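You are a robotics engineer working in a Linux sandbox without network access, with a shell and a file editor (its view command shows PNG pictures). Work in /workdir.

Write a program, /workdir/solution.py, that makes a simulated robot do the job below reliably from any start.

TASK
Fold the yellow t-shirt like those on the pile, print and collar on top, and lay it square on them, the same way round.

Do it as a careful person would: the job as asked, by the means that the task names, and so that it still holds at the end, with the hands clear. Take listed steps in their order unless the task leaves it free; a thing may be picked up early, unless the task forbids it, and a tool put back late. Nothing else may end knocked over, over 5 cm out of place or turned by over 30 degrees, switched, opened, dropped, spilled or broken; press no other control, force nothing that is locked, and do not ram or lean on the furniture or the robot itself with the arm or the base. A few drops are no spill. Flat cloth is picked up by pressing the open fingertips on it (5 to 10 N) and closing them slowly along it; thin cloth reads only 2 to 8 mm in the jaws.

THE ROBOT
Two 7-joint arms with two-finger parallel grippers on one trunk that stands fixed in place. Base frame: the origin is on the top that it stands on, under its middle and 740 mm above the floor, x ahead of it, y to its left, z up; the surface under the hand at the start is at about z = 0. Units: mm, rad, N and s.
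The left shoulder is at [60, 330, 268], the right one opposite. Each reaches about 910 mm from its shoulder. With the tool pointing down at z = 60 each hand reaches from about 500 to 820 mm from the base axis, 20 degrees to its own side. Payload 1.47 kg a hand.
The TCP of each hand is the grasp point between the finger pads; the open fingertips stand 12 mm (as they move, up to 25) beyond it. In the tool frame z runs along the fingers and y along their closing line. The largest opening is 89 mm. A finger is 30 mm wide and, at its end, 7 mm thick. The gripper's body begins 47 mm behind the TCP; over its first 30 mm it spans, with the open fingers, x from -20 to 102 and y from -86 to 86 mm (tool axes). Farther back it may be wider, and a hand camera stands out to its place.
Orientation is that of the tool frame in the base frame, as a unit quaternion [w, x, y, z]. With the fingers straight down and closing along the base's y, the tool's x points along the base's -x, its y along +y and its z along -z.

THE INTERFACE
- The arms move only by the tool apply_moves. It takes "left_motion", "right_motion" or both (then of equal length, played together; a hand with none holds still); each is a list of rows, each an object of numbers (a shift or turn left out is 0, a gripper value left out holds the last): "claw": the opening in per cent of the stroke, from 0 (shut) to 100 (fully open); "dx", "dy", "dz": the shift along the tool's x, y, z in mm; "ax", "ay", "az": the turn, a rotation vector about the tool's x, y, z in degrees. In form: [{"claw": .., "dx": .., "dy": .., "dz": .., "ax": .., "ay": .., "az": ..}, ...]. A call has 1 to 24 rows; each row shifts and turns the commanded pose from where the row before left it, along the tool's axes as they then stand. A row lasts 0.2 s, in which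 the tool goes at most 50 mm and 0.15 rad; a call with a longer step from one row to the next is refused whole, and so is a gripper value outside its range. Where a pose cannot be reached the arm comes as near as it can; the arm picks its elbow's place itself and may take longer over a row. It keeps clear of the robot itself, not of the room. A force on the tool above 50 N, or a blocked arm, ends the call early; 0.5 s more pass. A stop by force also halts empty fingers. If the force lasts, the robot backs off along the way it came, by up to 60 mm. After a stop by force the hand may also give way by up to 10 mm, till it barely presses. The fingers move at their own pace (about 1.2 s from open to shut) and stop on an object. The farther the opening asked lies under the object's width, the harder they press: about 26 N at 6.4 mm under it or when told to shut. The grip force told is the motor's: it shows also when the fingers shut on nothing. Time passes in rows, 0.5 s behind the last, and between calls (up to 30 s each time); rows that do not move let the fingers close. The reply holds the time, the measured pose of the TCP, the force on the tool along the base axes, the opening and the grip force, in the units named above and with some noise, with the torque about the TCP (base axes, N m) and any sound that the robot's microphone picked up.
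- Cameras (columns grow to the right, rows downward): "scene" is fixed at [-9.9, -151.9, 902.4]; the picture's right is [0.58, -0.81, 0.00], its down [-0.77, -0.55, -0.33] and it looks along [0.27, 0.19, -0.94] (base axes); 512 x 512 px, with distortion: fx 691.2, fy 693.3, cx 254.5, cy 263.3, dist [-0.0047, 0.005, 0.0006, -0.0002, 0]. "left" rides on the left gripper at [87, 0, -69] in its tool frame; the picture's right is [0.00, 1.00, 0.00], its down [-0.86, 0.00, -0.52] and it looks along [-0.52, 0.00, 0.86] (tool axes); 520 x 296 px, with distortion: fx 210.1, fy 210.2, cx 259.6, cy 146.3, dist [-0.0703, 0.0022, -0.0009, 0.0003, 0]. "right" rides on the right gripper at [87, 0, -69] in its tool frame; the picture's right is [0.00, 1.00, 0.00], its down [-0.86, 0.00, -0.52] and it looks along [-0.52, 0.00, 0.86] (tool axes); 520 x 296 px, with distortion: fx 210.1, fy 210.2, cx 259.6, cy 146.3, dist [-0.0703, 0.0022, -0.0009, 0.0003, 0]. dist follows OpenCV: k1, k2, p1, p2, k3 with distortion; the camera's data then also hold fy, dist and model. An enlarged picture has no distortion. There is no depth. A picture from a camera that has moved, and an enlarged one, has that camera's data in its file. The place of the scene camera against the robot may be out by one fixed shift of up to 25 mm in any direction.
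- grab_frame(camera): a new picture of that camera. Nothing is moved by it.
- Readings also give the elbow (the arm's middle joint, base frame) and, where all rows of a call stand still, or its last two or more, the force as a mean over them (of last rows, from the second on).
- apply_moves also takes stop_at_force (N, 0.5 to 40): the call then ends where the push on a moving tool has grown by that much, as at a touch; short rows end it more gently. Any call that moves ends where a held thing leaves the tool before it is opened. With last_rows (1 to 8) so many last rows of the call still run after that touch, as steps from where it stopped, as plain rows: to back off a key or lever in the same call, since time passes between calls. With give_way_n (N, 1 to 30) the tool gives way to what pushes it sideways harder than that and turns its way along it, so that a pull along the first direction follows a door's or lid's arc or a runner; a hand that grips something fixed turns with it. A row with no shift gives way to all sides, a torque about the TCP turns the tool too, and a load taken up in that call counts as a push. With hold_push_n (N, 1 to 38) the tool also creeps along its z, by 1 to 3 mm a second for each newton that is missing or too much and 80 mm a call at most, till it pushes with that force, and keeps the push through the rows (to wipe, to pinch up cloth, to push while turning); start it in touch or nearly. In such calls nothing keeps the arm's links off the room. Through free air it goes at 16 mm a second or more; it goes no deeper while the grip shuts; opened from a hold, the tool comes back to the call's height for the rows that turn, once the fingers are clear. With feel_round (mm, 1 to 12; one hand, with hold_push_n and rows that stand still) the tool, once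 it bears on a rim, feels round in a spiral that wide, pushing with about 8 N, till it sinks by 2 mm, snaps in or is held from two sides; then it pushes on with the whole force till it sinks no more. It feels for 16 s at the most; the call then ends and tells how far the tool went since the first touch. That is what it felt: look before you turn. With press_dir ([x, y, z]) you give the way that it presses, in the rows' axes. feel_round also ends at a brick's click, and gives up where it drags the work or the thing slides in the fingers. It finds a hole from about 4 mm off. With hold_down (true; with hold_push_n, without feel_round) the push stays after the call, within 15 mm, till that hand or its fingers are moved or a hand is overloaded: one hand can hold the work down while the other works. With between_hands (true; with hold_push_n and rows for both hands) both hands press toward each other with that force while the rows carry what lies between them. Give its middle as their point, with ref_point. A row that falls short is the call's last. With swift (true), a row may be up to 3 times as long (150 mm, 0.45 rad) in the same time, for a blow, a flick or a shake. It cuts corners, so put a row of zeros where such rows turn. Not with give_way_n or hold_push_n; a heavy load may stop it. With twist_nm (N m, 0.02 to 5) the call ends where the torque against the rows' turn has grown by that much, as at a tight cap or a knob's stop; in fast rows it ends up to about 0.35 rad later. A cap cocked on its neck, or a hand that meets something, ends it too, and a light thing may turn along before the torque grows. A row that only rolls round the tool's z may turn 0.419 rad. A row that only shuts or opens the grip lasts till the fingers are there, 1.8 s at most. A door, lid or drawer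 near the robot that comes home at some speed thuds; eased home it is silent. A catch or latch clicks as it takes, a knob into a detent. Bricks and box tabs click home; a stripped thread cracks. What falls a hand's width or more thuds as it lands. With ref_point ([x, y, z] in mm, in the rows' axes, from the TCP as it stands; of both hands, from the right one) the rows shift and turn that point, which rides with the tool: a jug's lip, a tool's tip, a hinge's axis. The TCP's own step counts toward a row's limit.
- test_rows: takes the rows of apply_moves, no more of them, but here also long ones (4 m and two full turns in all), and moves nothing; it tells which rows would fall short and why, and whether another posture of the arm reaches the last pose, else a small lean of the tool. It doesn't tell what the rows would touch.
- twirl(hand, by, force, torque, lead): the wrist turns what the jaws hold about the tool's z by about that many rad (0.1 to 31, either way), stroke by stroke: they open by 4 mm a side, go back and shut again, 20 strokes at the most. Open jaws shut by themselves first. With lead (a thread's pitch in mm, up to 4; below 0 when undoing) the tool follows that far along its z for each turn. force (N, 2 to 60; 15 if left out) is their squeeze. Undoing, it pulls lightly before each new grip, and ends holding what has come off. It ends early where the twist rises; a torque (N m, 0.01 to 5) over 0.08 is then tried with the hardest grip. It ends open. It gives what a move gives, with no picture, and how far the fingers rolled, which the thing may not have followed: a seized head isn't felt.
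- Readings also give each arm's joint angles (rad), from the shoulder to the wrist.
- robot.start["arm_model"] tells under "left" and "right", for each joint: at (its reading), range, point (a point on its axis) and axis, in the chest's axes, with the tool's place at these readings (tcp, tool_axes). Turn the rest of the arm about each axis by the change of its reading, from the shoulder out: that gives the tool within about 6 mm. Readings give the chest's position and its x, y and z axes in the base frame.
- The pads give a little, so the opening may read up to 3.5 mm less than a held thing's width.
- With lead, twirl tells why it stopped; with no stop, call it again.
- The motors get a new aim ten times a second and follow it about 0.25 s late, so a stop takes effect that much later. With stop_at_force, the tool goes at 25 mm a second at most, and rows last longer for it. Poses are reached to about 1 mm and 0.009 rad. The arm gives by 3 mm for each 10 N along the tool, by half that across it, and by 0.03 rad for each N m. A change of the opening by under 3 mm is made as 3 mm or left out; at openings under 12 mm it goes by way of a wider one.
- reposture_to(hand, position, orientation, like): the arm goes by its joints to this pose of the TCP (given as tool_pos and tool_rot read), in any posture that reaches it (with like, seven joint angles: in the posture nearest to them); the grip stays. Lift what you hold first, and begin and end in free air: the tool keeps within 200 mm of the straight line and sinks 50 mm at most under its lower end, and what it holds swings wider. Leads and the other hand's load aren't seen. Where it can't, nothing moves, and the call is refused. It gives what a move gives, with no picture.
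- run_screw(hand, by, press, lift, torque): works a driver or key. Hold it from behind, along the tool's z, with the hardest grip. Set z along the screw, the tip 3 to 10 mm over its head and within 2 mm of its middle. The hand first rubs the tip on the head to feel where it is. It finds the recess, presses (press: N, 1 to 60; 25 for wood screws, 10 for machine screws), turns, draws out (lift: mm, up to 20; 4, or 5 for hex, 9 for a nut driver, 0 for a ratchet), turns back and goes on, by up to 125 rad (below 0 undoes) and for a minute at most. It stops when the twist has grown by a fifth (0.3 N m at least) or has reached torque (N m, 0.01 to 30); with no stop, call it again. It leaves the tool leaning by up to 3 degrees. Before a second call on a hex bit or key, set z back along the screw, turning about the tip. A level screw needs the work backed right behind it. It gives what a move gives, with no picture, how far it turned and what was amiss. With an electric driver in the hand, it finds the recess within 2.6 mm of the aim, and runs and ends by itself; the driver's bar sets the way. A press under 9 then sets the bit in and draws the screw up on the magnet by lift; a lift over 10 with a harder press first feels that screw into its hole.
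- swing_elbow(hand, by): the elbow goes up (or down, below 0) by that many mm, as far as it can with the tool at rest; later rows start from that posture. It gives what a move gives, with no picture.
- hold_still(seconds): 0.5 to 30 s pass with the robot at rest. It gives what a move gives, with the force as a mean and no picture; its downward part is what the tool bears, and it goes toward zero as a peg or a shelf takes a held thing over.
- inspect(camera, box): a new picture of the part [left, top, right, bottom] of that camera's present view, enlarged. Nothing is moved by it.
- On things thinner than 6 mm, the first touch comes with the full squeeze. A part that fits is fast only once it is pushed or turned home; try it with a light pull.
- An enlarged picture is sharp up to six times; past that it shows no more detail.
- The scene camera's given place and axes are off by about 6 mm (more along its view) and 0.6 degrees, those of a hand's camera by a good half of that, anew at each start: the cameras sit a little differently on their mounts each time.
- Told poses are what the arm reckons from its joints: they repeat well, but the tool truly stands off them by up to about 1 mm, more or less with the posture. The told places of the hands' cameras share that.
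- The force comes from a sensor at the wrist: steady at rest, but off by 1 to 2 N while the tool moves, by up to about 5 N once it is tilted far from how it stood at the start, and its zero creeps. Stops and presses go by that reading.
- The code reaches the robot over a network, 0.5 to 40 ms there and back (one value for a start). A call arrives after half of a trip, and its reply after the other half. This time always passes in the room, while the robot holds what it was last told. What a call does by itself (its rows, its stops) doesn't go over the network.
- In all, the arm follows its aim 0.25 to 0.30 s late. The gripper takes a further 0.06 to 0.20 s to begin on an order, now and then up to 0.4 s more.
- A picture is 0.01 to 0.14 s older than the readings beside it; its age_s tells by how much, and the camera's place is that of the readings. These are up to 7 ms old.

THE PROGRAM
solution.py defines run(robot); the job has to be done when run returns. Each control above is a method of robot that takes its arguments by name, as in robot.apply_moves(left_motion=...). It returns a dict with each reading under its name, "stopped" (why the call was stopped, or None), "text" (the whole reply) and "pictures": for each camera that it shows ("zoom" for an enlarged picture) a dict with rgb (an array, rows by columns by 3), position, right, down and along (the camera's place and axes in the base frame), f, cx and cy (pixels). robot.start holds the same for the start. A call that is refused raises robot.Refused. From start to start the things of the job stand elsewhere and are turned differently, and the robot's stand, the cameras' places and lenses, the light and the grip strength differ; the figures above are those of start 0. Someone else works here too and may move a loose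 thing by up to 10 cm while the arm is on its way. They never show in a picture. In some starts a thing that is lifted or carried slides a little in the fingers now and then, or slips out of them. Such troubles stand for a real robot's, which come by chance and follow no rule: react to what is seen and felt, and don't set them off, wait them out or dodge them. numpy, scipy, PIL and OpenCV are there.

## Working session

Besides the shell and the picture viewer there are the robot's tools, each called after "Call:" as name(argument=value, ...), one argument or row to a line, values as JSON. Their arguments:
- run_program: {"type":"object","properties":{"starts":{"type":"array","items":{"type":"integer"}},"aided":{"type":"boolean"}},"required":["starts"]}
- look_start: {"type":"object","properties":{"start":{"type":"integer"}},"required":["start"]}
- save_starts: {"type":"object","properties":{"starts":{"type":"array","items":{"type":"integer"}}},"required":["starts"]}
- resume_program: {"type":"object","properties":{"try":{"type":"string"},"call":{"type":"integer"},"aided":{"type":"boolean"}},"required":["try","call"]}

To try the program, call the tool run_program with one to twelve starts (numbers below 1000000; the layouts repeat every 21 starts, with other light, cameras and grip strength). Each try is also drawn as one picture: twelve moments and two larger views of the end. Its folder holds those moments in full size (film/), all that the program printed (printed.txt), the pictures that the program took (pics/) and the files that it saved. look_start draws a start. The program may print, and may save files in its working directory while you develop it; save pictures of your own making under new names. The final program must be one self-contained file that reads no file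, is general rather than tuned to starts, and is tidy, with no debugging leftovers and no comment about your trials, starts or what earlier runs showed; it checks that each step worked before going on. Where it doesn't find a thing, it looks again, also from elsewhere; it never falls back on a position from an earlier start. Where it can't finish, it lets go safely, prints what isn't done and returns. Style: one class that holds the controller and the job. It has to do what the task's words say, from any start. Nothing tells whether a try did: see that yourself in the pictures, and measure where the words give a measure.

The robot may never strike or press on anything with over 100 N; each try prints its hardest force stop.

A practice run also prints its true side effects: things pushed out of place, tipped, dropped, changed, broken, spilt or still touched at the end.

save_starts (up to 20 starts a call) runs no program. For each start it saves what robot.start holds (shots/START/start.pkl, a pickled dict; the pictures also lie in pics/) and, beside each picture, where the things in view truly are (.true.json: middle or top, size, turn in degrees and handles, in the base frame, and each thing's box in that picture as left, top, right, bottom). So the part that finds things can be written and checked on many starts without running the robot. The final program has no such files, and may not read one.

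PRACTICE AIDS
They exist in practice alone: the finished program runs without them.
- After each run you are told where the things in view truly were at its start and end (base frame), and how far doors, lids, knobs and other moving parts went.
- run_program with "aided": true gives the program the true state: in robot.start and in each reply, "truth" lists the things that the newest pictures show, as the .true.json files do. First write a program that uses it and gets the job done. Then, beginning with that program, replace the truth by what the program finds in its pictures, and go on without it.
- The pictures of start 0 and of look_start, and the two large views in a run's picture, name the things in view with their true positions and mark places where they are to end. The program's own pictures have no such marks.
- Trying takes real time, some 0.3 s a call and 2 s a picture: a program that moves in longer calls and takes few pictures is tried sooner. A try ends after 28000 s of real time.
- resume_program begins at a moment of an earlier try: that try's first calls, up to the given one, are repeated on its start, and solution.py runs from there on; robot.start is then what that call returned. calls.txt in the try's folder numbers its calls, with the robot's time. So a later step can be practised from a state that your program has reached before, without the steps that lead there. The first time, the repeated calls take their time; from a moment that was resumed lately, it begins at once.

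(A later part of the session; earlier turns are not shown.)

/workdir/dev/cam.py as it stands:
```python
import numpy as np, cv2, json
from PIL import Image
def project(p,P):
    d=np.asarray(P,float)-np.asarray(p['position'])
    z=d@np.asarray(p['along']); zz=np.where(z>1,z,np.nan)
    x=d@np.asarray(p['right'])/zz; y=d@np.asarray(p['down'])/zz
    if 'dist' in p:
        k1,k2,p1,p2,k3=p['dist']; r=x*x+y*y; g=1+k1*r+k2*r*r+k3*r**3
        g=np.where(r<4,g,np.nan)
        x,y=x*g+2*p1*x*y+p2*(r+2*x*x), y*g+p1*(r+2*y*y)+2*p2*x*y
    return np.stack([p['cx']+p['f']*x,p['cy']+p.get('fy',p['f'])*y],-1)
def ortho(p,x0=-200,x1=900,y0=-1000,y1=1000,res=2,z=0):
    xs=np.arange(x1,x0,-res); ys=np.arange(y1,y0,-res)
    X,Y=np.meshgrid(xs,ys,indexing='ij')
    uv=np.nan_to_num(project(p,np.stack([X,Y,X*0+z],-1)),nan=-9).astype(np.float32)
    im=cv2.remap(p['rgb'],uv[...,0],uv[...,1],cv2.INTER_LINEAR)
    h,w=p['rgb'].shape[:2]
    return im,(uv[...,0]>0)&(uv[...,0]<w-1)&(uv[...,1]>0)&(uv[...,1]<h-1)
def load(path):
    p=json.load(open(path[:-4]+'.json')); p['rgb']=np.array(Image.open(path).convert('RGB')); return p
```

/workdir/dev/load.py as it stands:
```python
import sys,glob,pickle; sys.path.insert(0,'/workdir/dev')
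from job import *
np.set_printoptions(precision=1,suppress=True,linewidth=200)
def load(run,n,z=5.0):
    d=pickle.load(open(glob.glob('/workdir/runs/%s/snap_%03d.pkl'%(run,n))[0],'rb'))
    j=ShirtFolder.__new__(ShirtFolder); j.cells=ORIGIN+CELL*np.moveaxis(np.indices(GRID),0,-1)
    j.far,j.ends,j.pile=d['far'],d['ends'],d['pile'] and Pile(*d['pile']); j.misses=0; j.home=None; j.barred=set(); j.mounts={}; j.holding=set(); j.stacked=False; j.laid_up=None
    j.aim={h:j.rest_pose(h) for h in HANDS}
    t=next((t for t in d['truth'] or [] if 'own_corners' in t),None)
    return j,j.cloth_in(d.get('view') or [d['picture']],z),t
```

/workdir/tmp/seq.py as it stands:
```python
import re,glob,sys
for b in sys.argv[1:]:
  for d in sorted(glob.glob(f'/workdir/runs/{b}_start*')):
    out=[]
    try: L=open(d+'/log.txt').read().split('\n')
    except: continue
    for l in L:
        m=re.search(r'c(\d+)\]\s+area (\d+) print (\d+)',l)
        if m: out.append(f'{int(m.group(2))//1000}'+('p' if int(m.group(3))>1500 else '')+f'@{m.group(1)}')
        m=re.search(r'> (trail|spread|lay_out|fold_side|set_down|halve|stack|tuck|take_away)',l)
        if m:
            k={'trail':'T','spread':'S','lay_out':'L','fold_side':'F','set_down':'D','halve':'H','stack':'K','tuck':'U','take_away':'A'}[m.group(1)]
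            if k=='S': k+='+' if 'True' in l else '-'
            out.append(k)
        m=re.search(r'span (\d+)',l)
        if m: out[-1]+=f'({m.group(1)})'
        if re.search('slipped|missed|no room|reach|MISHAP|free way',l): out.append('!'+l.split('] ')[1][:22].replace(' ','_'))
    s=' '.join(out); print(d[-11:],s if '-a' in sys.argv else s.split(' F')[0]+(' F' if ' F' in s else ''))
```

Call:
run_program(
  starts=[105,106,107,108,115,119,120,122,124,125],
)

```text
start 105: the program ran to its end; ended at 854 s after 437 calls; force stops 0; side effects: none; picture: runs/052_start105/film.png
truly, at the start (base frame, mm): yellow t-shirt middle [197.0, -81.0, 26.0], its own corners (two of the hem, then the upper outer ends) [[213.0, -91.0, 1.0], [191.0, -28.0, 1.0], [176.0, 11.0, 5.0], [248.0, -166.0, 1.0]], the middle of its top edge [218.0, 32.0, 1.0], 24% lying open; folded yellow t-shirt middle [265.0, -425.0, 52.0], turned -96.0 degrees; folded yellow t-shirt middle [270.0, -424.0, 31.0], turned -95.0 degrees; folded yellow t-shirt middle [264.0, -432.0, 10.0], turned -97.0 degrees
truly, at the end (base frame, mm): yellow t-shirt middle [396.0, 287.0, 20.0], its own corners (two of the hem, then the upper outer ends) [[429.0, 378.0, 20.0], [451.0, 322.0, 1.0], [415.0, 169.0, 17.0], [377.0, 330.0, 20.0]], the middle of its top edge [430.0, 364.0, 4.0], 24% lying open; folded yellow t-shirt middle [265.0, -425.0, 52.0], turned -96.0 degrees; folded yellow t-shirt middle [270.0, -424.0, 31.0], turned -95.0 degrees; folded yellow t-shirt middle [264.0, -432.0, 10.0], turned -97.0 degrees
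Not done: a hand fell short

start 106: the program ran to its end; ended at 913 s after 458 calls; force stops 0; side effects: none; picture: runs/052_start106/film.png
truly, at the start (base frame, mm): yellow t-shirt middle [215.0, 195.0, 26.0], its own corners (two of the hem, then the upper outer ends) [[233.0, 189.0, 1.0], [197.0, 245.0, 1.0], [173.0, 281.0, 5.0], [284.0, 124.0, 1.0]], the middle of its top edge [210.0, 310.0, 1.0], 24% lying open; folded yellow t-shirt middle [204.0, -80.0, 52.0], turned -104.0 degrees; folded yellow t-shirt middle [210.0, -82.0, 31.0], turned -103.0 degrees; folded yellow t-shirt middle [203.0, -85.0, 10.0], turned -105.0 degrees
truly, at the end (base frame, mm): yellow t-shirt middle [162.0, -100.0, 82.0], its own corners (two of the hem, then the upper outer ends) [[215.0, -152.0, 64.0], [266.0, -142.0, 72.0], [171.0, -132.0, 88.0], [155.0, -33.0, 63.0]], the middle of its top edge [285.0, -100.0, 64.0], 26% lying open
Not done: the shirt does not lie square on the pile

start 107: the program ran to its end; ended at 367 s after 187 calls; force stops 0; side effects: none; picture: runs/052_start107/film.png
truly, at the start (base frame, mm): yellow t-shirt middle [350.0, 244.0, 26.0], its own corners (two of the hem, then the upper outer ends) [[335.0, 256.0, 1.0], [348.0, 190.0, 1.0], [356.0, 149.0, 5.0], [312.0, 335.0, 1.0]], the middle of its top edge [311.0, 135.0, 1.0], 24% lying open; folded yellow t-shirt middle [221.0, 534.0, 52.0], turned 91.0 degrees; folded yellow t-shirt middle [213.0, 528.0, 31.0], turned 92.0 degrees; folded yellow t-shirt middle [221.0, 536.0, 10.0], turned 89.0 degrees
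truly, at the end (base frame, mm): yellow t-shirt middle [231.0, 531.0, 76.0], its own corners (two of the hem, then the upper outer ends) [[128.0, 497.0, 73.0], [132.0, 552.0, 71.0], [233.0, 561.0, 71.0], [253.0, 452.0, 74.0]], the middle of its top edge [127.0, 525.0, 79.0], 25% lying open; folded yellow t-shirt middle [229.0, 534.0, 52.0], turned 91.0 degrees; folded yellow t-shirt middle [221.0, 528.0, 31.0], turned 92.0 degrees; folded yellow t-shirt middle [226.0, 536.0, 10.0], turned 89.0 degrees
The shirt lies folded on the pile.

start 108: the program ran to its end; ended at 770 s after 610 calls; force stops 0; side effects: none; picture: runs/052_start108/film.png
truly, at the start (base frame, mm): yellow t-shirt middle [253.0, 15.0, 26.0], its own corners (two of the hem, then the upper outer ends) [[235.0, 18.0, 1.0], [281.0, -31.0, 1.0], [310.0, -61.0, 5.0], [173.0, 72.0, 1.0]], the middle of its top edge [280.0, -97.0, 1.0], 24% lying open; folded yellow t-shirt middle [319.0, 348.0, 52.0], turned 111.0 degrees; folded yellow t-shirt middle [315.0, 344.0, 31.0], turned 112.0 degrees; folded yellow t-shirt middle [318.0, 349.0, 10.0], turned 109.0 degrees
truly, at the end (base frame, mm): yellow t-shirt middle [265.0, -74.0, 10.0], its own corners (two of the hem, then the upper outer ends) [[208.0, -285.0, 9.0], [428.0, -237.0, 12.0], [204.0, -130.0, 28.0], [280.0, 18.0, 1.0]], the middle of its top edge [205.0, 125.0, 20.0], 53% lying open; folded yellow t-shirt middle [319.0, 348.0, 52.0], turned 111.0 degrees; folded yellow t-shirt middle [315.0, 344.0, 31.0], turned 112.0 degrees; folded yellow t-shirt middle [318.0, 349.0, 10.0], turned 109.0 degrees
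Not done: the shirt would not lie flat

start 115: the program ran to its end; ended at 342 s after 174 calls; force stops 0; side effects: none; picture: runs/052_start115/film.png
truly, at the start (base frame, mm): yellow t-shirt middle [308.0, -216.0, 26.0], its own corners (two of the hem, then the upper outer ends) [[294.0, -203.0, 1.0], [303.0, -270.0, 1.0], [309.0, -311.0, 5.0], [276.0, -123.0, 1.0]], the middle of its top edge [263.0, -322.0, 1.0], 24% lying open; folded yellow t-shirt middle [277.0, 111.0, 52.0], turned 79.0 degrees; folded yellow t-shirt middle [272.0, 114.0, 31.0], turned 80.0 degrees; folded yellow t-shirt middle [279.0, 118.0, 10.0], turned 78.0 degrees
truly, at the end (base frame, mm): yellow t-shirt middle [281.0, 86.0, 77.0], its own corners (two of the hem, then the upper outer ends) [[176.0, 79.0, 76.0], [188.0, 144.0, 73.0], [304.0, 92.0, 67.0], [289.0, 61.0, 77.0]], the middle of its top edge [178.0, 124.0, 71.0], 25% lying open; folded yellow t-shirt middle [276.0, 110.0, 52.0], turned 80.0 degrees; folded yellow t-shirt middle [271.0, 116.0, 31.0], turned 80.0 degrees; folded yellow t-shirt middle [273.0, 116.0, 10.0], turned 80.0 degrees
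The shirt lies folded on the pile.

start 119: the program ran to its end; ended at 775 s after 375 calls; force stops 0; side effects: none; picture: runs/052_start119/film.png
truly, at the start (base frame, mm): yellow t-shirt middle [295.0, 28.0, 26.0], its own corners (two of the hem, then the upper outer ends) [[279.0, 39.0, 1.0], [298.0, -25.0, 1.0], [311.0, -65.0, 5.0], [249.0, 116.0, 1.0]], the middle of its top edge [267.0, -83.0, 1.0], 24% lying open; folded yellow t-shirt middle [296.0, 491.0, 52.0], turned 98.0 degrees; folded yellow t-shirt middle [290.0, 480.0, 31.0], turned 99.0 degrees; folded yellow t-shirt middle [294.0, 487.0, 10.0], turned 96.0 degrees
truly, at the end (base frame, mm): yellow t-shirt middle [334.0, 12.0, 6.0], its own corners (two of the hem, then the upper outer ends) [[485.0, -212.0, 11.0], [181.0, -212.0, 6.0], [181.0, 94.0, 1.0], [528.0, 85.0, -2.0]], the middle of its top edge [332.0, 212.0, 4.0], 90% lying open; folded yellow t-shirt middle [296.0, 491.0, 52.0], turned 98.0 degrees; folded yellow t-shirt middle [290.0, 480.0, 31.0], turned 99.0 degrees; folded yellow t-shirt middle [294.0, 487.0, 10.0], turned 96.0 degrees
Not done: the shirt would not lie flat

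start 120: the program ran to its end; ended at 340 s after 180 calls; force stops 0; side effects: none; picture: runs/052_start120/film.png
truly, at the start (base frame, mm): yellow t-shirt middle [233.0, 148.0, 26.0], its own corners (two of the hem, then the upper outer ends) [[214.0, 147.0, 1.0], [268.0, 108.0, 1.0], [303.0, 84.0, 5.0], [143.0, 188.0, 1.0]], the middle of its top edge [280.0, 43.0, 1.0], 24% lying open; folded yellow t-shirt middle [291.0, 512.0, 52.0], turned 81.0 degrees; folded yellow t-shirt middle [285.0, 514.0, 31.0], turned 82.0 degrees; folded yellow t-shirt middle [292.0, 520.0, 10.0], turned 79.0 degrees
truly, at the end (base frame, mm): yellow t-shirt middle [306.0, 511.0, 76.0], its own corners (two of the hem, then the upper outer ends) [[214.0, 494.0, 75.0], [225.0, 526.0, 72.0], [289.0, 566.0, 76.0], [295.0, 422.0, 75.0]], the middle of its top edge [191.0, 519.0, 64.0], 26% lying open; folded yellow t-shirt middle [291.0, 512.0, 52.0], turned 81.0 degrees; folded yellow t-shirt middle [285.0, 514.0, 31.0], turned 82.0 degrees
The shirt lies folded on the pile.

start 122: the program ran to its end; ended at 855 s after 421 calls; force stops 0; side effects: none; picture: runs/052_start122/film.png
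truly, at the start (base frame, mm): yellow t-shirt middle [354.0, -10.0, 26.0], its own corners (two of the hem, then the upper outer ends) [[336.0, -5.0, 1.0], [376.0, -59.0, 1.0], [401.0, -92.0, 5.0], [281.0, 57.0, 1.0]], the middle of its top edge [367.0, -124.0, 1.0], 24% lying open; folded yellow t-shirt middle [277.0, 402.0, 52.0], turned 97.0 degrees; folded yellow t-shirt middle [270.0, 391.0, 31.0], turned 99.0 degrees; folded yellow t-shirt middle [275.0, 399.0, 10.0], turned 96.0 degrees
truly, at the end (base frame, mm): yellow t-shirt middle [294.0, 423.0, 85.0], its own corners (two of the hem, then the upper outer ends) [[318.0, 363.0, 69.0], [186.0, 414.0, 74.0], [285.0, 477.0, 82.0], [326.0, 348.0, 63.0]], the middle of its top edge [180.0, 396.0, 64.0], 23% lying open; folded yellow t-shirt middle [277.0, 402.0, 52.0], turned 97.0 degrees; folded yellow t-shirt middle [270.0, 391.0, 31.0], turned 99.0 degrees
Not done: the shirt does not lie square on the pile

start 124: the program ran to its end; ended at 476 s after 245 calls; force stops 0; side effects: none; picture: runs/052_start124/film.png
truly, at the start (base frame, mm): yellow t-shirt middle [216.0, -133.0, 26.0], its own corners (two of the hem, then the upper outer ends) [[197.0, -129.0, 1.0], [239.0, -181.0, 1.0], [266.0, -214.0, 5.0], [140.0, -69.0, 1.0]], the middle of its top edge [232.0, -247.0, 1.0], 24% lying open; folded yellow t-shirt middle [274.0, 282.0, 52.0], turned 82.0 degrees; folded yellow t-shirt middle [268.0, 283.0, 31.0], turned 83.0 degrees; folded yellow t-shirt middle [275.0, 290.0, 10.0], turned 81.0 degrees
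truly, at the end (base frame, mm): yellow t-shirt middle [276.0, 274.0, 78.0], its own corners (two of the hem, then the upper outer ends) [[186.0, 265.0, 76.0], [197.0, 309.0, 77.0], [281.0, 293.0, 71.0], [276.0, 233.0, 77.0]], the middle of its top edge [176.0, 313.0, 70.0], 25% lying open; folded yellow t-shirt middle [276.0, 282.0, 52.0], turned 80.0 degrees; folded yellow t-shirt middle [270.0, 285.0, 31.0], turned 81.0 degrees; folded yellow t-shirt middle [274.0, 286.0, 10.0], turned 80.0 degrees
The shirt lies folded on the pile.

start 125: the program ran to its end; ended at 426 s after 210 calls; force stops 0; side effects: none; picture: runs/052_start125/film.png
truly, at the start (base frame, mm): yellow t-shirt middle [332.0, -228.0, 26.0], its own corners (two of the hem, then the upper outer ends) [[314.0, -220.0, 1.0], [346.0, -279.0, 1.0], [366.0, -316.0, 5.0], [268.0, -152.0, 1.0]], the middle of its top edge [327.0, -342.0, 1.0], 24% lying open; folded yellow t-shirt middle [263.0, 88.0, 52.0], turned 105.0 degrees; folded yellow t-shirt middle [258.0, 80.0, 31.0], turned 106.0 degrees; folded yellow t-shirt middle [262.0, 86.0, 10.0], turned 104.0 degrees
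truly, at the end (base frame, mm): yellow t-shirt middle [269.0, 98.0, 79.0], its own corners (two of the hem, then the upper outer ends) [[184.0, 81.0, 69.0], [172.0, 94.0, 75.0], [276.0, 78.0, 71.0], [301.0, 103.0, 88.0]], the middle of its top edge [156.0, 86.0, 73.0], 24% lying open; folded yellow t-shirt middle [254.0, 110.0, 52.0], turned 97.0 degrees; folded yellow t-shirt middle [247.0, 101.0, 31.0], turned 97.0 degrees
The shirt lies folded on the pile.
```

```bash
cd /workdir; python tmp/seq.py 052 -a; for s in 105; do echo; echo == $s; grep -v "pinch\|grip" runs/052_start$s/log.txt | cut -c1-220; done
```

```text
52_start105 35@37 T 65@50 T 69p@63 S+(480) 78@78 L S-(480) 58p@93 T 54@106 S+(465) 81p@121 S-(431) 136p@136 L 140@157 F 108@173 F 74@189 H K !MISHAP_a_hand_fell_sho D 46p@256 T 46@271 T 64p@284 S+(480) 96p@299 S-(468) 125p@314 L 127@335 F 103@351 F 75@367 H K !MISHAP_a_hand_fell_sho D
52_start106 35@29 A D 28@44 28@77 T 59@89 S+(480) 65@104 S-(387) 125@119 L 140@137 F 109@153 F 78@169 H K !MISHAP_an_arm_has_no_r D 44@227 T 56@242 S+(458) 65@257 S-(393) 114@272 L 126@291 L 127@308 S-(296) 96@324 L 137@341 F 109@357 F 78@373 H K !MISHAP_the_shirt_does_
52_start107 34@32 T 53@44 T 66@56 S+(480) 98@71 S-(480) 119@86 L 139@103 F 105@119 F 75@135 H K
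52_start108 35@33 T 47@46 T 56@59 S+(416) 50@74 S-(357) 71@89 T 47@103 T 52@116 S+(480) 81@131 S-(440) 80@146 L !an_arm_has_no_free_way 80@161 L !an_arm_has_no_free_way 80@176 L !an_arm_has_no_free_way 80@191 L !an_arm_has_no_free_way 80@206 L !an_arm_has_no_free_way 80@221 L !an_arm_has_no_free_way 80@236 L !an_arm_has_no_free_way 80@251 L !an_arm_has_no_free_way 80@266 L !an_arm_has_no_free_way 80@281 L !an_arm_has_no_free_way 80@296 L !an_arm_has_no_free_way 80@311 L !an_arm_has_no_free_way 80@326 L !an_arm_has_no_free_way 80@341 L !an_arm_has_no_free_way 80@356 L !an_arm_has_no_free_way 80@371 L !an_arm_has_no_free_way 80@386 L !an_arm_has_no_free_way 80@401 L !an_arm_has_no_free_way 80@416 L !an_arm_has_no_free_way 80@431 L !an_arm_has_no_free_way 80@446 L !an_arm_has_no_free_way 80@461 L !an_arm_has_no_free_way 80@476 L !an_arm_has_no_free_way 80@491 L !an_arm_has_no_free_way 80@506 L !an_arm_has_no_free_way 80@521 L !an_arm_has_no_free_way 80@536 L !an_arm_has_no_free_way 80@551 L !an_arm_has_no_free_way 80@566 L !an_arm_has_no_free_way 80@581 L !an_arm_has_no_free_way 80@596 L !an_arm_has_no_free_way !MISHAP_the_shirt_would
52_start115 33@34 33@46 T 54@58 S+(476) 103@73 L 141@90 F 108@106 F 73@122 H K
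52_start119 34@32 T 55@44 T 57p@57 S-(474) 79p@72 S-(411) 85@87 T 56p@99 T 59@111 S-(473) 48@126 S-(302) 105p@141 L 122@160 L 128@178 F 102@194 F 75@210 U 71@221 H K !MISHAP_the_shirt_does_ A D 38@280 T 62p@292 S-(480) 91@307 S-(407) 102@322 L 119@341 S-(480) 125@359 L !MISHAP_the_shirt_would
52_start120 35@32 T 51@46 T 59@58 S-(480) 77@73 S-(478) 87p@88 L 139@107 F 106@123 F 75@139 H K
52_start122 35@33 T 65@46 T 58p@59 S+(480) 84p@74 S-(409) 114p@89 L 116@108 L 130@124 F 109@140 F 81@156 H K !MISHAP_the_shirt_does_ A D 61@236 T 56@249 T 52@262 S+(453) 70p@277 S-(315) 101p@292 L 105@311 S-(431) 134@326 L 138@346 F 109@362 F 74@378 H K !MISHAP_the_shirt_does_
52_start124 34@32 35@45 T 54@58 S-(470) 78@73 L 132p@89 L S-(380) 111p@106 L 122@131 S-(338) 90@146 L 136@165 F 104@181 F 73@197 H K
52_start125 34@34 34@46 34@58 34@70 T 49@82 S+(480) 100@97 L 142@114 F 107@130 F 70@146 H K

== 105
[1s t=1 c1] > find_pile
[44s t=42 c29] calibrated right 5 [ 223.8 -418.2   59.3   -3.2   -0.5   -2.8] [-0.2 -1.9  0.7] [2.8]
[50s t=48 c33]   pile Pile(centre=array([ 262.8, -424. ]), collar=np.float64(-3.5763320922851562), length=np.float64(214.8866105283739), width=np.float64(181.05163273823086), top=np.float64(59.318587488647765), mark=arra
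[50s t=48 c33] > see_shirt
[57s t=52 c37]   area 35580 print 0
[57s t=52 c37] > trail [ 270. -192.]
[188s t=77 c45] > see_shirt
[195s t=82 c50]   area 65560 print 460
[195s t=82 c50] > trail [274.  10.]
[316s t=113 c59] > see_shirt
[324s t=119 c63]   area 69220 print 6112
[324s t=119 c63] > spread [array([408., 204.]), array([ 382., -278.])] ('outward', np.True_)
[387s t=136 c69] > stretch 22.176605002025127
[397s t=138 c70]   span 480.0 None
[451s t=146 c73] > see_shirt
[460s t=155 c78]   area 78756 print 136
[460s t=155 c78] > lay_out [array([ 523.5, -226.6]), array([278.7, -43. ])]
[460s t=155 c78] > faces_up [array([ 523.5, -226.6]), array([278.7, -43. ])]
[460s t=155 c78]   up False
[460s t=155 c78] > faces_up [array([ 523.5, -226.6]), array([278.7, -43. ])]
[460s t=155 c78]   up False
[460s t=155 c78] > spread [array([ 544., -246.]), array([432., 232.])]
[513s t=169 c84] > stretch 16.595309414402664
[522s t=170 c85]   span 480.0 None
[576s t=179 c88] > see_shirt
[583s t=185 c93]   area 58636 print 2144
[583s t=185 c93] > trail [ 218. -246.]
[687s t=208 c101] > see_shirt
[696s t=214 c106]   area 54564 print 0
[696s t=214 c106] > spread [array([404., 440.]), array([296.,   2.])] ('outward', np.True_)
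[788s t=232 c112] > stretch 38.16459367271466
[806s t=234 c113]   span 465.0 stopped in row 4 (right hand): the force on the tool changed by as much as was asked; the commanded pose now lies on the row's line, as far along as the tool got
[874s t=242 c116] > see_shirt
[881s t=248 c121]   area 81200 print 4828
[881s t=248 c121] > spread [array([296., 116.]), array([ 528., -214.])]
[1040s t=267 c127] > stretch 53.92077418227095
[1059s t=269 c128]   span 431.0 stopped in row 5 (right hand): the force on the tool changed by as much as was asked; the commanded pose now lies on the row's line, as far along as the tool got
[1145s t=277 c131] > see_shirt
[1157s t=284 c136]   area 136692 print 5856
[1157s t=284 c136] > lay_out [array([556.1, 167.8]), array([ 541.7, -142.8])]
[1157s t=284 c136] > faces_up [array([556.1, 167.8]), array([ 541.7, -142.8])]
[1157s t=284 c136]   up True
[1378s t=323 c152] > see_shirt
[1388s t=330 c157]   area 140432 print 0
[1388s t=330 c157] > faces_up [array([200. , 163.7]), array([512.5, 178.9])]
[1388s t=330 c157]   up False
[1388s t=330 c157] > fold_side Lie(origin=array([357.6, 171.4]), axis=array([ 0., -1.])) 1
[1433s t=341 c164] crease left [ 17.5 124.4] 108.98936950758272 86.52581636911543
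[1435s t=341 c165] crease right [344.4 171.2] 114.19901605314585 91.52581636911543
[1461s t=346 c168] > see_shirt
[1470s t=352 c173]   area 108548 print 0
[1470s t=352 c173] > fold_side Lie(origin=array([357.6, 171.4]), axis=array([ 0., -1.])) -1
[1516s t=368 c180] crease left [ 18.  125.3] None 86.52581636911543
[1518s t=368 c181] crease right [330.5 210.5] 114.28554580775754 91.52581636911543
[1554s t=372 c184] > see_shirt
[1566s t=380 c189]   area 74820 print 0
[1566s t=380 c189] strip [79. 84. 92. 93. 91. 90. 89. 87. 86. 86. 87. 87.] [85. 86. 90. 91. 91. 90. 90. 87. 86. 86. 87. 83.]
[1566s t=380 c189] strip widths [-8.9  1.1] length 438.1448315282984 neck -1.2873486971935755
[1570s t=383 c192] > halve Lie(origin=array([356.6, 175. ]), axis=array([ 0., -1.]))
[1570s t=383 c192] halve [418.  414.1] -0.7451223655657131 -85.20697634672973 84.80089535137154
[1675s t=410 c206] packet [-10.1   9.3] crooked -0.829260236468444 print [55.1  3.6] round 0.9112946860356964
[1675s t=410 c206] picks 158.06337903002768 206.3338752966229 [-68.  66.] 207.26448895385144
[1675s t=410 c206] > bring_pile
[1675s t=410 c206] > check_pile
[1681s t=415 c210]   pile Pile(centre=array([ 262.1, -426. ]), collar=np.float64(-5.710594177246094), length=np.float64(214.8866105283739), width=np.float64(181.05163273823086), top=np.float64(59.318587488647765), mark=a
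[1683s t=415 c210] > stack plans 39/0.19 9/0.00
[1952s t=474 c237] MISHAP a hand fell short
[1952s t=474 c237] > set_down [[(array([ 390. , -255.3]), 540), (array([390. , -41.9]), 360), (array([390. , 171.4]), 180), (array([390. , 384.7]), 25)], [(array([390. , 384.7]), 540), (array([390. , 171.4]), 360), (arra
[2065s t=493 c246] > see_shirt plans 2/0.00
[2079s t=504 c256]   area 46052 print 5704
[2079s t=504 c256] > trail [400. 418.]
[2193s t=526 c264] > see_shirt
[2204s t=532 c271]   area 46124 print 200
[2204s t=532 c271] > trail [454.  -2.]
[2298s t=555 c279] > see_shirt
[2305s t=561 c284]   area 64892 print 2368
[2305s t=561 c284] > spread [array([378., 402.]), array([430., -70.])] ('outward', np.True_)
[2351s t=577 c290] > stretch 26.325576016376885
[2359s t=579 c291]   span 480.0 None
[2415s t=586 c294] > see_shirt
[2427s t=595 c299]   area 96016 print 5840
[2427s t=595 c299] > spread [array([268.,  90.]), array([ 548., -246.])]
[2517s t=614 c305] > stretch 40.64076780741337
[2537s t=616 c306]   span 468.0 stopped in row 5 (left hand): the force on the tool changed by as much as was asked; the commanded pose now lies on the row's line, as far along as the tool got
[2572s t=624 c309] > see_shirt
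[2581s t=632 c314]   area 125988 print 3972
[2581s t=632 c314] > lay_out [array([530.1, 157.8]), array([ 527.9, -150.4])]
[2581s t=632 c314] > faces_up [array([530.1, 157.8]), array([ 527.9, -150.4])]
[2581s t=632 c314]   up True
[2717s t=668 c330] > see_shirt
[2726s t=673 c335]   area 127684 print 0
[2726s t=673 c335] > faces_up [array([210.2, 158. ]), array([510.5, 155.7])]
[2726s t=673 c335]   up False
[2726s t=673 c335] > fold_side Lie(origin=array([362.9, 156.8]), axis=array([-0., -1.])) 1
[2772s t=686 c342] crease left [ 10.  122.1] 114.29956660999908 86.52581636911543
[2773s t=686 c343] crease right [283.4 189.9] 119.27357998631534 91.52581636911543
[2800s t=691 c346] > see_shirt
[2807s t=697 c351]   area 103188 print 0
[2807s t=697 c351] > fold_side Lie(origin=array([362.9, 156.8]), axis=array([-0., -1.])) -1
[2842s t=710 c358] crease left [ 10.5 124.6] 116.61768531775574 86.52581636911543
[2844s t=710 c359] crease right [330.1 185.8] 119.39533180046891 91.52581636911543
[2867s t=715 c362] > see_shirt
[2874s t=722 c367]   area 75224 print 0
[2874s t=722 c367] strip [86. 87. 89. 88. 85. 86. 88. 89. 88. 89. 89. 90.] [ 80.  83.  86.  88.  87.  88.  87.  83.  80.  87.  96. 104.]
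[2874s t=722 c367] strip widths [-8.8  7.1] length 436.9577493909247 neck 5.084600758094723
[2877s t=724 c370] > halve Lie(origin=array([366.7, 171.7]), axis=array([-0., -1.]))
[2877s t=724 c370] halve [415.2 404.3] 5.3361034170741455 -89.61731550241458 110.76763667712777
[2955s t=750 c384] packet [-2.8 25. ] crooked -6.738259829750811 print [64.8 15.5] round 0.8495363993239221
[2955s t=750 c384] picks 150.16598391692972 200.73120293087837 [-69.4  64.6] 212.23845762714785
[2955s t=750 c384] > bring_pile
[2955s t=750 c384] > check_pile
[2961s t=754 c387]   pile Pile(centre=array([ 262.4, -425.4]), collar=np.float64(-5.194427490234375), length=np.float64(214.8866105283739), width=np.float64(181.05163273823086), top=np.float64(59.318587488647765), mark=a
[2962s t=754 c387] > stack plans 37/0.19 12/0.19
[3236s t=834 c427] MISHAP a hand fell short
[3236s t=834 c427] > set_down [[(array([ 390. , -255.5]), 540), (array([390. , -42.1]), 360), (array([390. , 171.2]), 180), (array([390. , 384.5]), 25)], [(array([390. , 384.5]), 540), (array([390. , 171.2]), 360), (arra
[3407s t=852 c436] > return_pile plans 2/0.00
[3411s t=854 c437] END
```

```bash
cd /workdir; awk '/ c21[0-9]\]| c22[0-9]\]| c23[0-9]\]/' runs/052_start105/moves.txt | sed 's/ T\[[^]]*\]//g' | cut -c1-330; grep -n "grip" runs/052_start105/log.txt | sed -n '9,14p'
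```

```text
[1692s t=423 c211] reposture_to {'hand': 'right'} l:[400, 440, 260, 0, 0, 0] F[-0.4, -0.3, -0.3] o30.7 q3=-0.0 e[-6, 311, 558] r:[320, 220, 280, 14, 0, 0] F[-0.6, 0.5, -0.4] o88.8 q3=0.1 e[143, -164, 501]  
[1694s t=424 c212] reposture_to {'hand': 'right'} l:[401, 440, 260, 0, 0, 0] F[-0.2, -0.4, -0.2] o30.7 q3=-0.0 e[-6, 311, 558] r:[485, 163, 109, -2, 0, 0] F[-0.3, 0.0, -0.5] o88.8 q3=-0.0 e[210, -152, 454]  
[1696s t=426 c213] reposture_to {'hand': 'left'} l:[236, 171, 110, -2, 12, 0] F[-0.8, -0.1, -0.2] o30.7 q3=0.0 e[-29, 390, 546] r:[486, 163, 110, -2, 0, 0] F[-0.2, 0.3, -0.4] o88.8 q3=-0.0 e[209, -152, 454]  
[1697s t=428 c214] apply_moves {'left_motion': 1, 'right_motion': 1} l:[236, 171, 110, -2, 12, 0] F[-0.4, 0.1, -0.5] o56.8 q3=0.0 e[-29, 390, 546] r:[486, 163, 110, -2, 0, 0] F[-0.1, 0.4, -0.4] o56.8 q3=-0.0 e[209, -152, 454]  
[1701s t=429 c215] apply_moves {'left_motion': 4, 'right_motion': 4} l:[294, 169, 15, 14, 0, -6] F[0.0, -0.3, 0.3] o56.8 q3=0.0 e[46, 337, 565] r:[429, 164, 17, -1, 12, -10] F[-0.4, -0.1, -0.2] o56.8 q3=0.0 e[230, -116, 386]  
[1730s t=432 c216] apply_moves {'left_motion': 9, 'right_motion': 9, 'hold_push_n': 7.0} l:[300, 141, 9, 13, 0, -6] F[-5.4, 1.8, 6.6] o6.3 q3=0.1 e[68, 320, 565] r:[429, 134, 14, -1, 12, -15] F[3.5, 0.8, 4.1] o4.3 q3=-0.0 e[229, -115, 386]  
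[1744s t=434 c217] apply_moves {'left_motion': 1, 'right_motion': 1} l:[300, 141, 24, 14, 0, -6] F[-1.8, -0.1, -3.9] o5.3 q3=0.1 e[52, 331, 566] r:[428, 134, 30, -2, 12, -16] F[2.0, -0.6, 3.8] o4.3 q3=-0.0 e[227, -117, 392]  
[1758s t=435 c218] apply_moves {'left_motion': 3, 'right_motion': 3} l:[300, 141, 24, 14, 0, -6] F[-2.0, -0.3, -3.6] o39.9 q3=0.1 e[52, 330, 566] r:[428, 134, 30, -2, 12, -16] F[1.5, -0.3, 3.4] o39.6 q3=-0.0 e[227, -117, 392]  
[1764s t=436 c219] apply_moves {'left_motion': 1, 'right_motion': 1} l:[300, 168, 24, 13, 0, -6] F[-3.1, -2.3, -3.6] o39.9 q3=0.0 e[40, 341, 565] r:[428, 162, 30, -1, 12, -16] F[1.9, 1.9, 3.5] o39.6 q3=-0.0 e[231, -101, 352]  
[1773s t=437 c220] apply_moves {'left_motion': 3, 'right_motion': 3} l:[301, 169, 103, 14, 1, -6] F[-3.1, 0.2, -3.4] o39.9 q3=0.0 e[-37, 380, 545] r:[428, 163, 110, -1, 12, -15] F[2.0, -0.8, 2.9] o39.6 q3=-0.0 e[230, -103, 358]  
[1782s t=443 c221] reposture_to {'hand': 'right'} l:[302, 168, 105, 14, 0, -6] F[0.0, -0.5, -0.4] o39.9 q3=0.0 e[-38, 380, 545] r:[420, -220, 280, -1, 0, 0] F[-0.1, -0.3, 0.1] o39.6 q3=0.0 e[12, -345, 562]  
[1785s t=445 c222] reposture_to {'hand': 'right'} l:[302, 168, 105, 14, 0, -6] F[-0.4, -0.4, -0.4] o39.9 q3=0.0 e[-38, 380, 545] r:[400, -440, 260, 0, 0, 0] F[-0.1, 0.2, -0.1] o39.6 q3=-0.0 e[-6, -311, 558]  
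[1786s t=446 c223] reposture_to {'hand': 'left'} l:[236, 168, 110, -2, 12, 0] F[-0.6, 0.2, -0.3] o39.9 q3=0.0 e[-28, 386, 547] r:[400, -440, 260, 0, 0, 0] F[-0.3, 0.1, 0.0] o39.6 q3=-0.0 e[-5, -311, 558]  
[1788s t=449 c224] reposture_to {'hand': 'right'} l:[236, 168, 110, -2, 12, 0] F[-0.3, -0.1, -0.5] o39.9 q3=0.0 e[-27, 386, 547] r:[421, -221, 280, -1, 0, 0] F[-0.6, 0.1, 0.0] o39.6 q3=0.0 e[12, -343, 562]  
[1791s t=451 c225] reposture_to {'hand': 'right'} l:[236, 168, 110, -2, 12, 0] F[-0.3, 0.2, -0.1] o39.9 q3=0.0 e[-28, 386, 547] r:[486, 161, 109, -2, 0, 0] F[-0.2, 0.1, 0.0] o39.6 q3=0.0 e[212, -156, 456]  
[1793s t=453 c226] apply_moves {'left_motion': 1, 'right_motion': 1} l:[236, 168, 110, -2, 12, 0] F[-0.5, 0.0, -0.5] o67.3 q3=0.0 e[-28, 386, 547] r:[486, 161, 110, -2, 0, 0] F[-0.3, 0.0, 0.1] o67.7 q3=0.0 e[212, -157, 456]  
[1796s t=454 c227] apply_moves {'left_motion': 4, 'right_motion': 4} l:[294, 167, 15, 14, 0, -6] F[-0.2, -0.5, 0.1] o67.3 q3=0.1 e[46, 335, 565] r:[428, 162, 19, -2, 12, -10] F[-0.1, -0.1, -0.4] o67.7 q3=0.0 e[232, -119, 389]  
[1818s t=457 c228] apply_moves {'left_motion': 9, 'right_motion': 9, 'hold_push_n': 7.0} l:[302, 132, 9, 14, 0, -6] F[-2.2, 1.9, 4.9] o5.3 q3=0.1 e[72, 315, 565] r:[426, 127, 17, -2, 12, -16] F[1.8, -0.2, 2.9] o5.6 q3=0.0 e[230, -121, 395]  
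[1833s t=459 c229] apply_moves {'left_motion': 4, 'right_motion': 4} l:[292, 122, 92, -2, 0, 0] F[-0.7, -0.6, -1.4] o5.3 q3=0.2 e[8, 354, 560] r:[426, 117, 92, -2, 11, 0] F[0.0, 0.4, 0.8] o5.6 q3=0.1 e[206, -184, 483]  
[1874s t=464 c230] apply_moves {'left_motion': 24, 'right_motion': 24} l:[277, -193, 273, -65, 0, 0] F[-0.5, -0.7, -0.5] o5.0 q3=0.4 e[140, 211, 529] r:[333, -313, 273, -64, 24, 0] F[0.4, 0.2, -0.2] o5.0 q3=-0.3 e[-43, -364, 545]  
[1895s t=467 c231] apply_moves {'left_motion': 9, 'right_motion': 9} l:[287, -347, 273, -96, -24, 0] F[-0.3, -0.6, -0.6] o5.0 q3=0.6 e[179, 168, 488] r:[271, -482, 273, -96, 12, -12] F[0.0, 0.6, -0.9] o4.3 q3=-0.4 e[-52, -340, 544]  
[1906s t=468 c232] reposture_to {'hand': 'right'} l:[287, -347, 273, -96, -24, 0] F[-0.2, -0.5, -0.5] o5.0 q3=0.6 e[179, 168, 488] r:[273, -483, 270, -96, 12, -12] F[0.0, 0.3, -0.8] o4.3 q3=0.0 e[-5, -276, 553]  
[1914s t=469 c233] apply_moves {'left_motion': 1, 'right_motion': 1} l:[264, -347, 273, -96, -24, -4] F[-0.7, -0.4, -0.7] o5.0 q3=0.6 e[180, 167, 487] r:[251, -483, 271, -96, 16, -8] F[0.2, 0.5, -0.3] o4.3 q3=-0.1 e[-23, -265, 547]  
[1925s t=470 c234] reposture_to {'hand': 'left'} l:[265, -348, 272, -96, -24, -4] F[-0.2, -0.1, -0.8] o5.0 q3=0.0 e[133, 151, 495] r:[251, -483, 271, -96, 16, -8] F[-0.1, 0.2, -0.5] o4.3 q3=-0.1 e[-22, -265, 547]  
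[1933s t=472 c235] apply_moves {'left_motion': 2, 'right_motion': 2} l:[220, -348, 271, -96, -24, -12] F[-1.1, -0.4, -0.9] o5.0 q3=0.1 e[135, 150, 493] r:[207, -483, 271, -96, 24, 0] F[0.3, 0.9, -0.5] o4.3 q3=-0.3 e[-46, -247, 534]  
[1941s t=473 c236] reposture_to {'hand': 'right'} l:[221, -348, 271, -96, -24, -12] F[-0.7, -0.3, -0.8] o5.0 q3=0.1 e[135, 151, 493] r:[207, -483, 271, -96, 24, 0] F[0.2, 0.5, -0.6] o4.3 q3=-0.0 e[-1, -220, 538]  
[1952s t=474 c237] apply_moves {'left_motion': 3, 'right_motion': 3} l:[181, -348, 272, -96, -24, -27] F[-1.0, -0.2, -0.9] o5.0 q3=0.2 e[156, 135, 471] r:[163, -483, 270, -96, 16, 0] F[0.0, 0.4, -0.4] o4.3 q3=-0.1 e[-44, -186, 507]  ['left hand out of reach, approached as far as the arm can: row 2 (row 2: the arm would meet the 
[1965s t=476 c238] apply_moves {'right_motion': 3} l:[181, -348, 271, -96, -24, -26] F[-0.8, 0.0, -1.4] o5.0 q3=0.2 e[155, 134, 471] r:[164, -483, 270, -96, 16, 0] F[-0.1, 0.4, -0.3] o35.6 q3=-0.1 e[-44, -186, 507]  
[1972s t=477 c239] apply_moves {'right_motion': 3} l:[181, -348, 271, -96, -24, -26] F[-1.0, 0.3, -1.4] o5.0 q3=0.2 e[155, 134, 471] r:[163, -483, 351, -96, 16, 0] F[0.0, 0.2, -0.2] o35.6 q3=-0.1 e[-38, -200, 517]  
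65:[1413s t=339 c162]   grip [4.0, 4.0]
72:[1492s t=364 c178]   grip [3.3, 3.6]
82:[1603s t=396 c198]   grip [5.0, 5.0]
90:[1730s t=432 c216]   grip [6.3, 4.3]
92:[1818s t=457 c228]   grip [5.3, 5.6]
99:[2106s t=513 c260]   grip [8.2]
```

```bash
cd /workdir; for s in 106 119 122; do echo; echo == $s; grep "packet\|picks\|square\|MISHAP\|stack\|grip\|halve \[\|strip w\|shove" runs/052_start$s/log.txt | grep -v "^.*grip \[[0-4]\.[0-9]\]$" | cut -c1-220; done; for s in 107 115 120 124 125; do echo == $s; grep -A6 "packet" runs/052_start$s/log.txt | grep "packet\|picks"|cut -c1-200;  grep -A7 "> stack" runs/052_start$s/log.txt | grep "grip\|square\|stack" | cut -c1-200; done
```

```text
== 106
[193s t=66 c44] > shove 23 ('left', array([ 206.7, -182.3,   -7.4,  258.7,    6. ,    0. ]), array([0, 1])) plans 58/0.69 23/0.33 42/0.27 16/0.08
[351s t=151 c81]   grip [6.8]
[474s t=179 c94]   grip [5.2, 4.4]
[603s t=208 c109]   grip [3.2, 2.4]
[717s t=241 c125]   grip [2.8, 4.8]
[877s t=279 c142]   grip [3.6, 4.0]
[994s t=301 c158]   grip [3.2, 3.6]
[1078s t=315 c169] strip widths [-5.1  0.9] length 444.06656649539804 neck 1.6741375571226094
[1082s t=318 c172] halve [423.3 428. ] 1.6891337270525888 -91.72530510591136 88.56689201948271
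[1132s t=335 c178]   grip [4.0, 2.4]
[1230s t=352 c187] packet [-0.2 -0.7] crooked -2.6670161156299947 print [70.8  1.6] round 0.7975689191394447
[1230s t=352 c187] picks 160.14502622359115 210.22336523112753 [-71.3  62.7] 219.05803691890017
[1241s t=360 c192] > stack plans 41/0.34 17/0.13
[1304s t=377 c200]   grip [6.8, 9.2]
[1502s t=396 c211] MISHAP an arm has no room
[1743s t=433 c231]   grip [6.4]
[1924s t=469 c247]   grip [5.6, 6.4]
[2065s t=502 c262]   grip [5.2, 4.0]
[2176s t=534 c279]   grip [2.8, 2.8]
[2286s t=571 c296]   grip [2.8, 4.0]
[2409s t=609 c313]   grip [4.8, 4.8]
[2573s t=642 c329]   grip [2.8, 3.6]
[2686s t=677 c346]   grip [3.6, 4.8]
[2761s t=702 c362]   grip [2.8, 3.2]
[2816s t=717 c373] strip widths [-3.2  8.8] length 437.7810156829971 neck 3.4659098273254827
[2825s t=726 c378] halve [418.5 415.7] 1.1939880477537024 -92.7564724270596 83.40205268485522
[2849s t=739 c383]   grip [2.4, 4.4]
[2907s t=758 c392] packet [-0.3 10.9] crooked -1.046755713453302 print [64.9 -1. ] round 0.9080665352567456
[2907s t=758 c392] picks 163.22539280652268 210.72539280652268 [-67.4  66.6] 219.2394429319697
[2917s t=766 c397] > stack plans 49/0.26 49/0.26 15/0.06
[2956s t=784 c404]   grip [6.8, 6.8]
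[3149s t=821 c421] square [29.4 14.6  4.8 -5.5] short [  8.6 -12.9] print off [  2.9 -10.4]
[3149s t=821 c421] MISHAP the shirt does not lie square on the pile
[3150s t=821 c421] > shove 10 ('left', array([329.1, 469.8,  -5.1, 260.5, -15. ,   0. ]), array([ 0, -1]))
[3236s t=843 c429] > shove 12 ('right', array([257.9, 263.9,  -7.4, 443.1,   6. ,   0. ]), array([ 0, -1]))
[3405s t=871 c439] > shove 1 ('left', array([ 215.9, -199.2,   -7.4,  266.2,    6. ,    0. ]), array([0, 1]))
[3457s t=891 c448] > shove 1 ('left', array([338.8, -84.4,  -5.9, 359.3,  12. ,   0. ]), array([-1,  0]))

== 119
[65s t=48 c36]   grip [6.6]
[197s t=80 c49]   grip [6.6]
[321s t=112 c62]   grip [5.2, 3.8]
[447s t=145 c77]   grip [3.5, 4.5]
[593s t=177 c91]   grip [6.3]
[694s t=203 c103]   grip [5.6]
[833s t=233 c116]   grip [3.5, 6.3]
[1094s t=270 c131]   grip [5.2, 5.9]
[1286s t=303 c147]   grip [3.5, 2.1]
[1440s t=343 c165]   grip [3.5, 3.5]
[1593s t=382 c183]   grip [3.5, 4.5]
[1668s t=406 c199]   grip [3.5, 3.5]
[1820s t=444 c221] strip widths [-11.2  -3.1] length 427.6539991816037 neck 10.642408928003977
[1824s t=447 c224] halve [405.6 406.4] 6.340399713429335 -84.8986919248663 79.09667156076357
[1853s t=463 c230]   grip [5.2, 4.9]
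[1927s t=478 c238] packet [-1.5  2.8] crooked 1.7489614918836474 print [63.8  6.4] round 0.8791079789985381
[1927s t=478 c238] picks 153.4106918594766 207.4068818071381 [-62.5  65.6] 219.21040759760788
[1934s t=482 c241] > stack plans 29/0.02 8/0.00
[1966s t=496 c246]   grip [7.3, 8.0]
[2143s t=526 c260] square [12.5 -3.3 -2.5 15.8] short [-2.  -1.6] print off [-6.2 17. ]
[2143s t=526 c260] MISHAP the shirt does not lie square on the pile
[2168s t=533 c264]   grip [6.6]
[2333s t=572 c284]   grip [6.3]
[2444s t=603 c297]   grip [5.9, 3.5]
[2562s t=638 c312]   grip [3.8, 3.8]
[2666s t=671 c327]   grip [5.9, 3.8]
[2839s t=714 c346]   grip [4.5, 3.8]
[2940s t=748 c364]   grip [3.5, 3.1]
[3027s t=768 c371] MISHAP the shirt would not lie flat

== 122
[80s t=57 c37]   grip [5.2]
[359s t=128 c64]   grip [3.6, 4.4]
[512s t=162 c79]   grip [3.6, 6.0]
[642s t=195 c94]   grip [3.2, 2.8]
[801s t=233 c113]   grip [4.0, 3.2]
[981s t=266 c129]   grip [2.8, 4.0]
[1091s t=292 c145]   grip [3.2, 3.6]
[1195s t=308 c156] strip widths [ 7.7 12.3] length 431.96528088156845 neck 11.969559567561348
[1199s t=311 c159] halve [412.3 406.3] 15.618131126487814 -91.01706170033573 93.15512562724676
[1237s t=322 c164]   grip [4.4, 4.8]
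[1349s t=347 c177] packet [ 3.1 18.4] crooked -2.6696062091443 print [68.5  5.6] round 0.9719263124258616
[1349s t=347 c177] picks 158.44493519021285 214.43797887004686 [-69.8  64.2] 223.80155967053074
[1357s t=352 c180] > stack plans 30/0.06 7/0.00
[1398s t=368 c185]   grip [7.6, 3.6]
[1467s t=384 c194]   grip [6.8, 4.8]
[1528s t=402 c203]   grip [6.0, 6.0]
[1799s t=436 c221] square [26.1 20.2 -4.3 29. ] short [-26.2  19.1] print off [-24.8  -3.8]
[1799s t=436 c221] MISHAP the shirt does not lie square on the pile
[2209s t=544 c267]   grip [5.2, 4.0]
[2314s t=574 c282]   grip [3.6, 6.4]
[2461s t=607 c297]   grip [4.0, 3.6]
[2617s t=650 c316]   grip [4.0, 3.6]
[2741s t=683 c331]   grip [3.6, 3.2]
[2899s t=723 c351]   grip [3.2, 4.4]
[2962s t=745 c367]   grip [2.8, 3.6]
[3017s t=760 c378] strip widths [-9.1 -3.6] length 436.3843470021858 neck 0.7684414538230122
[3020s t=762 c381] halve [419.  418.8] 0.6918277946187068 -85.51817656605361 87.08760667558782
[3050s t=781 c387]   grip [4.0, 3.2]
[3114s t=798 c395] packet [-0.1  0.4] crooked -0.3877996660958572 print [63.8 -6.3] round 0.9499514605182529
[3114s t=798 c395] picks 162.68398458546787 210.18398458546787 [-67.3  65.2] 219.9153590903845
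[3121s t=803 c398] > stack plans 33/0.09 7/0.02
[3154s t=819 c403]   grip [8.0, 6.4]
[3388s t=852 c420] square [ 7.5  9.9  0.8 -1.6] short [ 5.7 -9. ] print off [  2.4 -20.5]
[3388s t=852 c420] MISHAP the shirt does not lie square on the pile
== 107
[1086s t=286 c152] packet [-3.5 -0.9] crooked 0.21028655168785718 print [58.8  1.8] round 0.974482335676765
[1086s t=286 c152] picks 156.51291387922333 204.01291387922333 [-67.6  66.4] 211.98571521794852
[1124s t=306 c162] > stack plans 76/0.62 57/0.55 7/0.00
[1212s t=326 c168]   grip [8.8, 10.0]
[1517s t=364 c186] square [-6.3  1.2  3.7  1.4] short [ 16.7 -14.7] print off [8.  1.4]
== 115
[789s t=263 c140] packet [-12.5  -2.8] crooked 2.024517120283675 print [56.8 -3.1] round 0.978031264320234
[789s t=263 c140] picks 157.3244362826169 204.8244362826169 [-65.7  68.3] 204.8244362826169
[796s t=268 c143] > stack plans 30/0.09 7/0.00
[847s t=283 c148]   grip [6.0, 8.4]
[1189s t=314 c164] square [-1.5 -6.5 10.4  8.8] short [13.1 -2.9] print off [1.8 6.8]
== 120
[1134s t=287 c156] packet [-0.8  0.7] crooked -3.459335985358941 print [73.2  6.6] round 0.9509261217287982
[1134s t=287 c156] picks 157.9820195780389 211.57224473594272 [-68.7  63.9] 218.79697426007337
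[1141s t=291 c159] > stack plans 48/0.41 19/0.41
[1192s t=305 c164]   grip [8.4, 5.6]
[1465s t=337 c179] square [ 8.1 10.   1.  -0.5] short [ 0.5 -2.6] print off [5.3 1. ]
== 124
[1657s t=408 c215] packet [-14.9   1. ] crooked 2.408234525505253 print [62.4 -0.5] round 0.9414151238513776
[1657s t=408 c215] picks 148.28424049758124 203.12702063044804 [-66.  68.] 203.12702063044804
[1663s t=412 c218] > stack plans 43/0.35 18/0.35
[1700s t=429 c223]   grip [8.4, 7.2]
[1901s t=458 c237] square [-6.8  0.7 17.4  5.2] short [18.3 -6. ] print off [12.6  7.5]
== 125
[914s t=321 c163] packet [-6.6 -3.9] crooked 0.7039665293397218 print [58.   2.5] round 0.9607247348103283
[914s t=321 c163] picks 158.55656013669278 206.05656013669278 [-65.8  68.2] 211.4488821535459
[924s t=326 c166] > stack plans 25/0.04 7/0.00
[992s t=342 c171]   grip [6.1, 8.0]
[1323s t=374 c188] square [-0.4 -5.6  7.4  3.5] short [ 8.  -2.7] print off [-2.5  6.2]
```

```bash
cd /workdir; grep " c237\]" runs/052_start105/moves.txt | sed 's/.*\] *\[/[/' | cut -c1-600; grep " c427\]" runs/052_start105/moves.txt | sed 's/ T\[[^]]*\]//g' | cut -c1-900; cat tmp/sq.py; python tmp/sq.py 052
```

```text
['left hand out of reach, approached as far as the arm can: row 2 (row 2: the arm would meet the other arm; short by 4.0 mm and 0.017 rad)']
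[3236s t=834 c427] apply_moves {'left_motion': 6, 'right_motion': 6} l:[188, -349, 254, -102, -35, -23] F[-1.1, -1.0, -1.8] o8.9 q3=0.1 e[147, 153, 491] r:[168, -485, 255, -95, 17, 0] F[0.5, 1.2, 0.3] o3.3 q3=-0.2 e[-55, -199, 510]  ['left hand out of reach, approached as far as the arm can: row 3 (row 3: the arm would meet the other arm; short by 6.0 mm and 0.087 rad)']
import sys,glob,pickle,re; sys.path.insert(0,'/workdir/dev')
from load import *
from cam import ortho
from PIL import Image
ims=[]
for d in sorted(glob.glob('/workdir/runs/%s_start*'%sys.argv[1])):
    L=open(d+'/log.txt').read()
    for n in re.findall(r'c(\d+)\] square',L):
        s=pickle.load(open(d+'/snap_%03d.pkl'%int(n),'rb')); p=Pile(*s['pile']); c=p.centre.round().astype(int)
        box=(c[0]-170,c[0]+170,c[1]-170,c[1]+170); res=1.05
        im=ortho(s['picture'],*box,res,p.top+20)[0].copy()
        pts=np.array([[(box[3]-q[1])/res,(box[1]-q[0])/res] for q in pile_corners(p)]).astype(np.int32)
        cv2.polylines(im,[pts],True,(255,0,0),1); cv2.line(im,tuple(pts[0]),tuple(pts[1]),(255,255,255),1)
        cv2.putText(im,d.split('_start')[1]+' c'+n,(4,14),0,.5,(255,255,255),1); ims.append(im)
cols=5
while len(ims)%cols: ims.append(ims[0]*0)
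Image.fromarray(np.vstack([np.hstack(ims[i:i+cols]) for i in range(0,len(ims),cols)])).save('/workdir/tmp/a.png')
```

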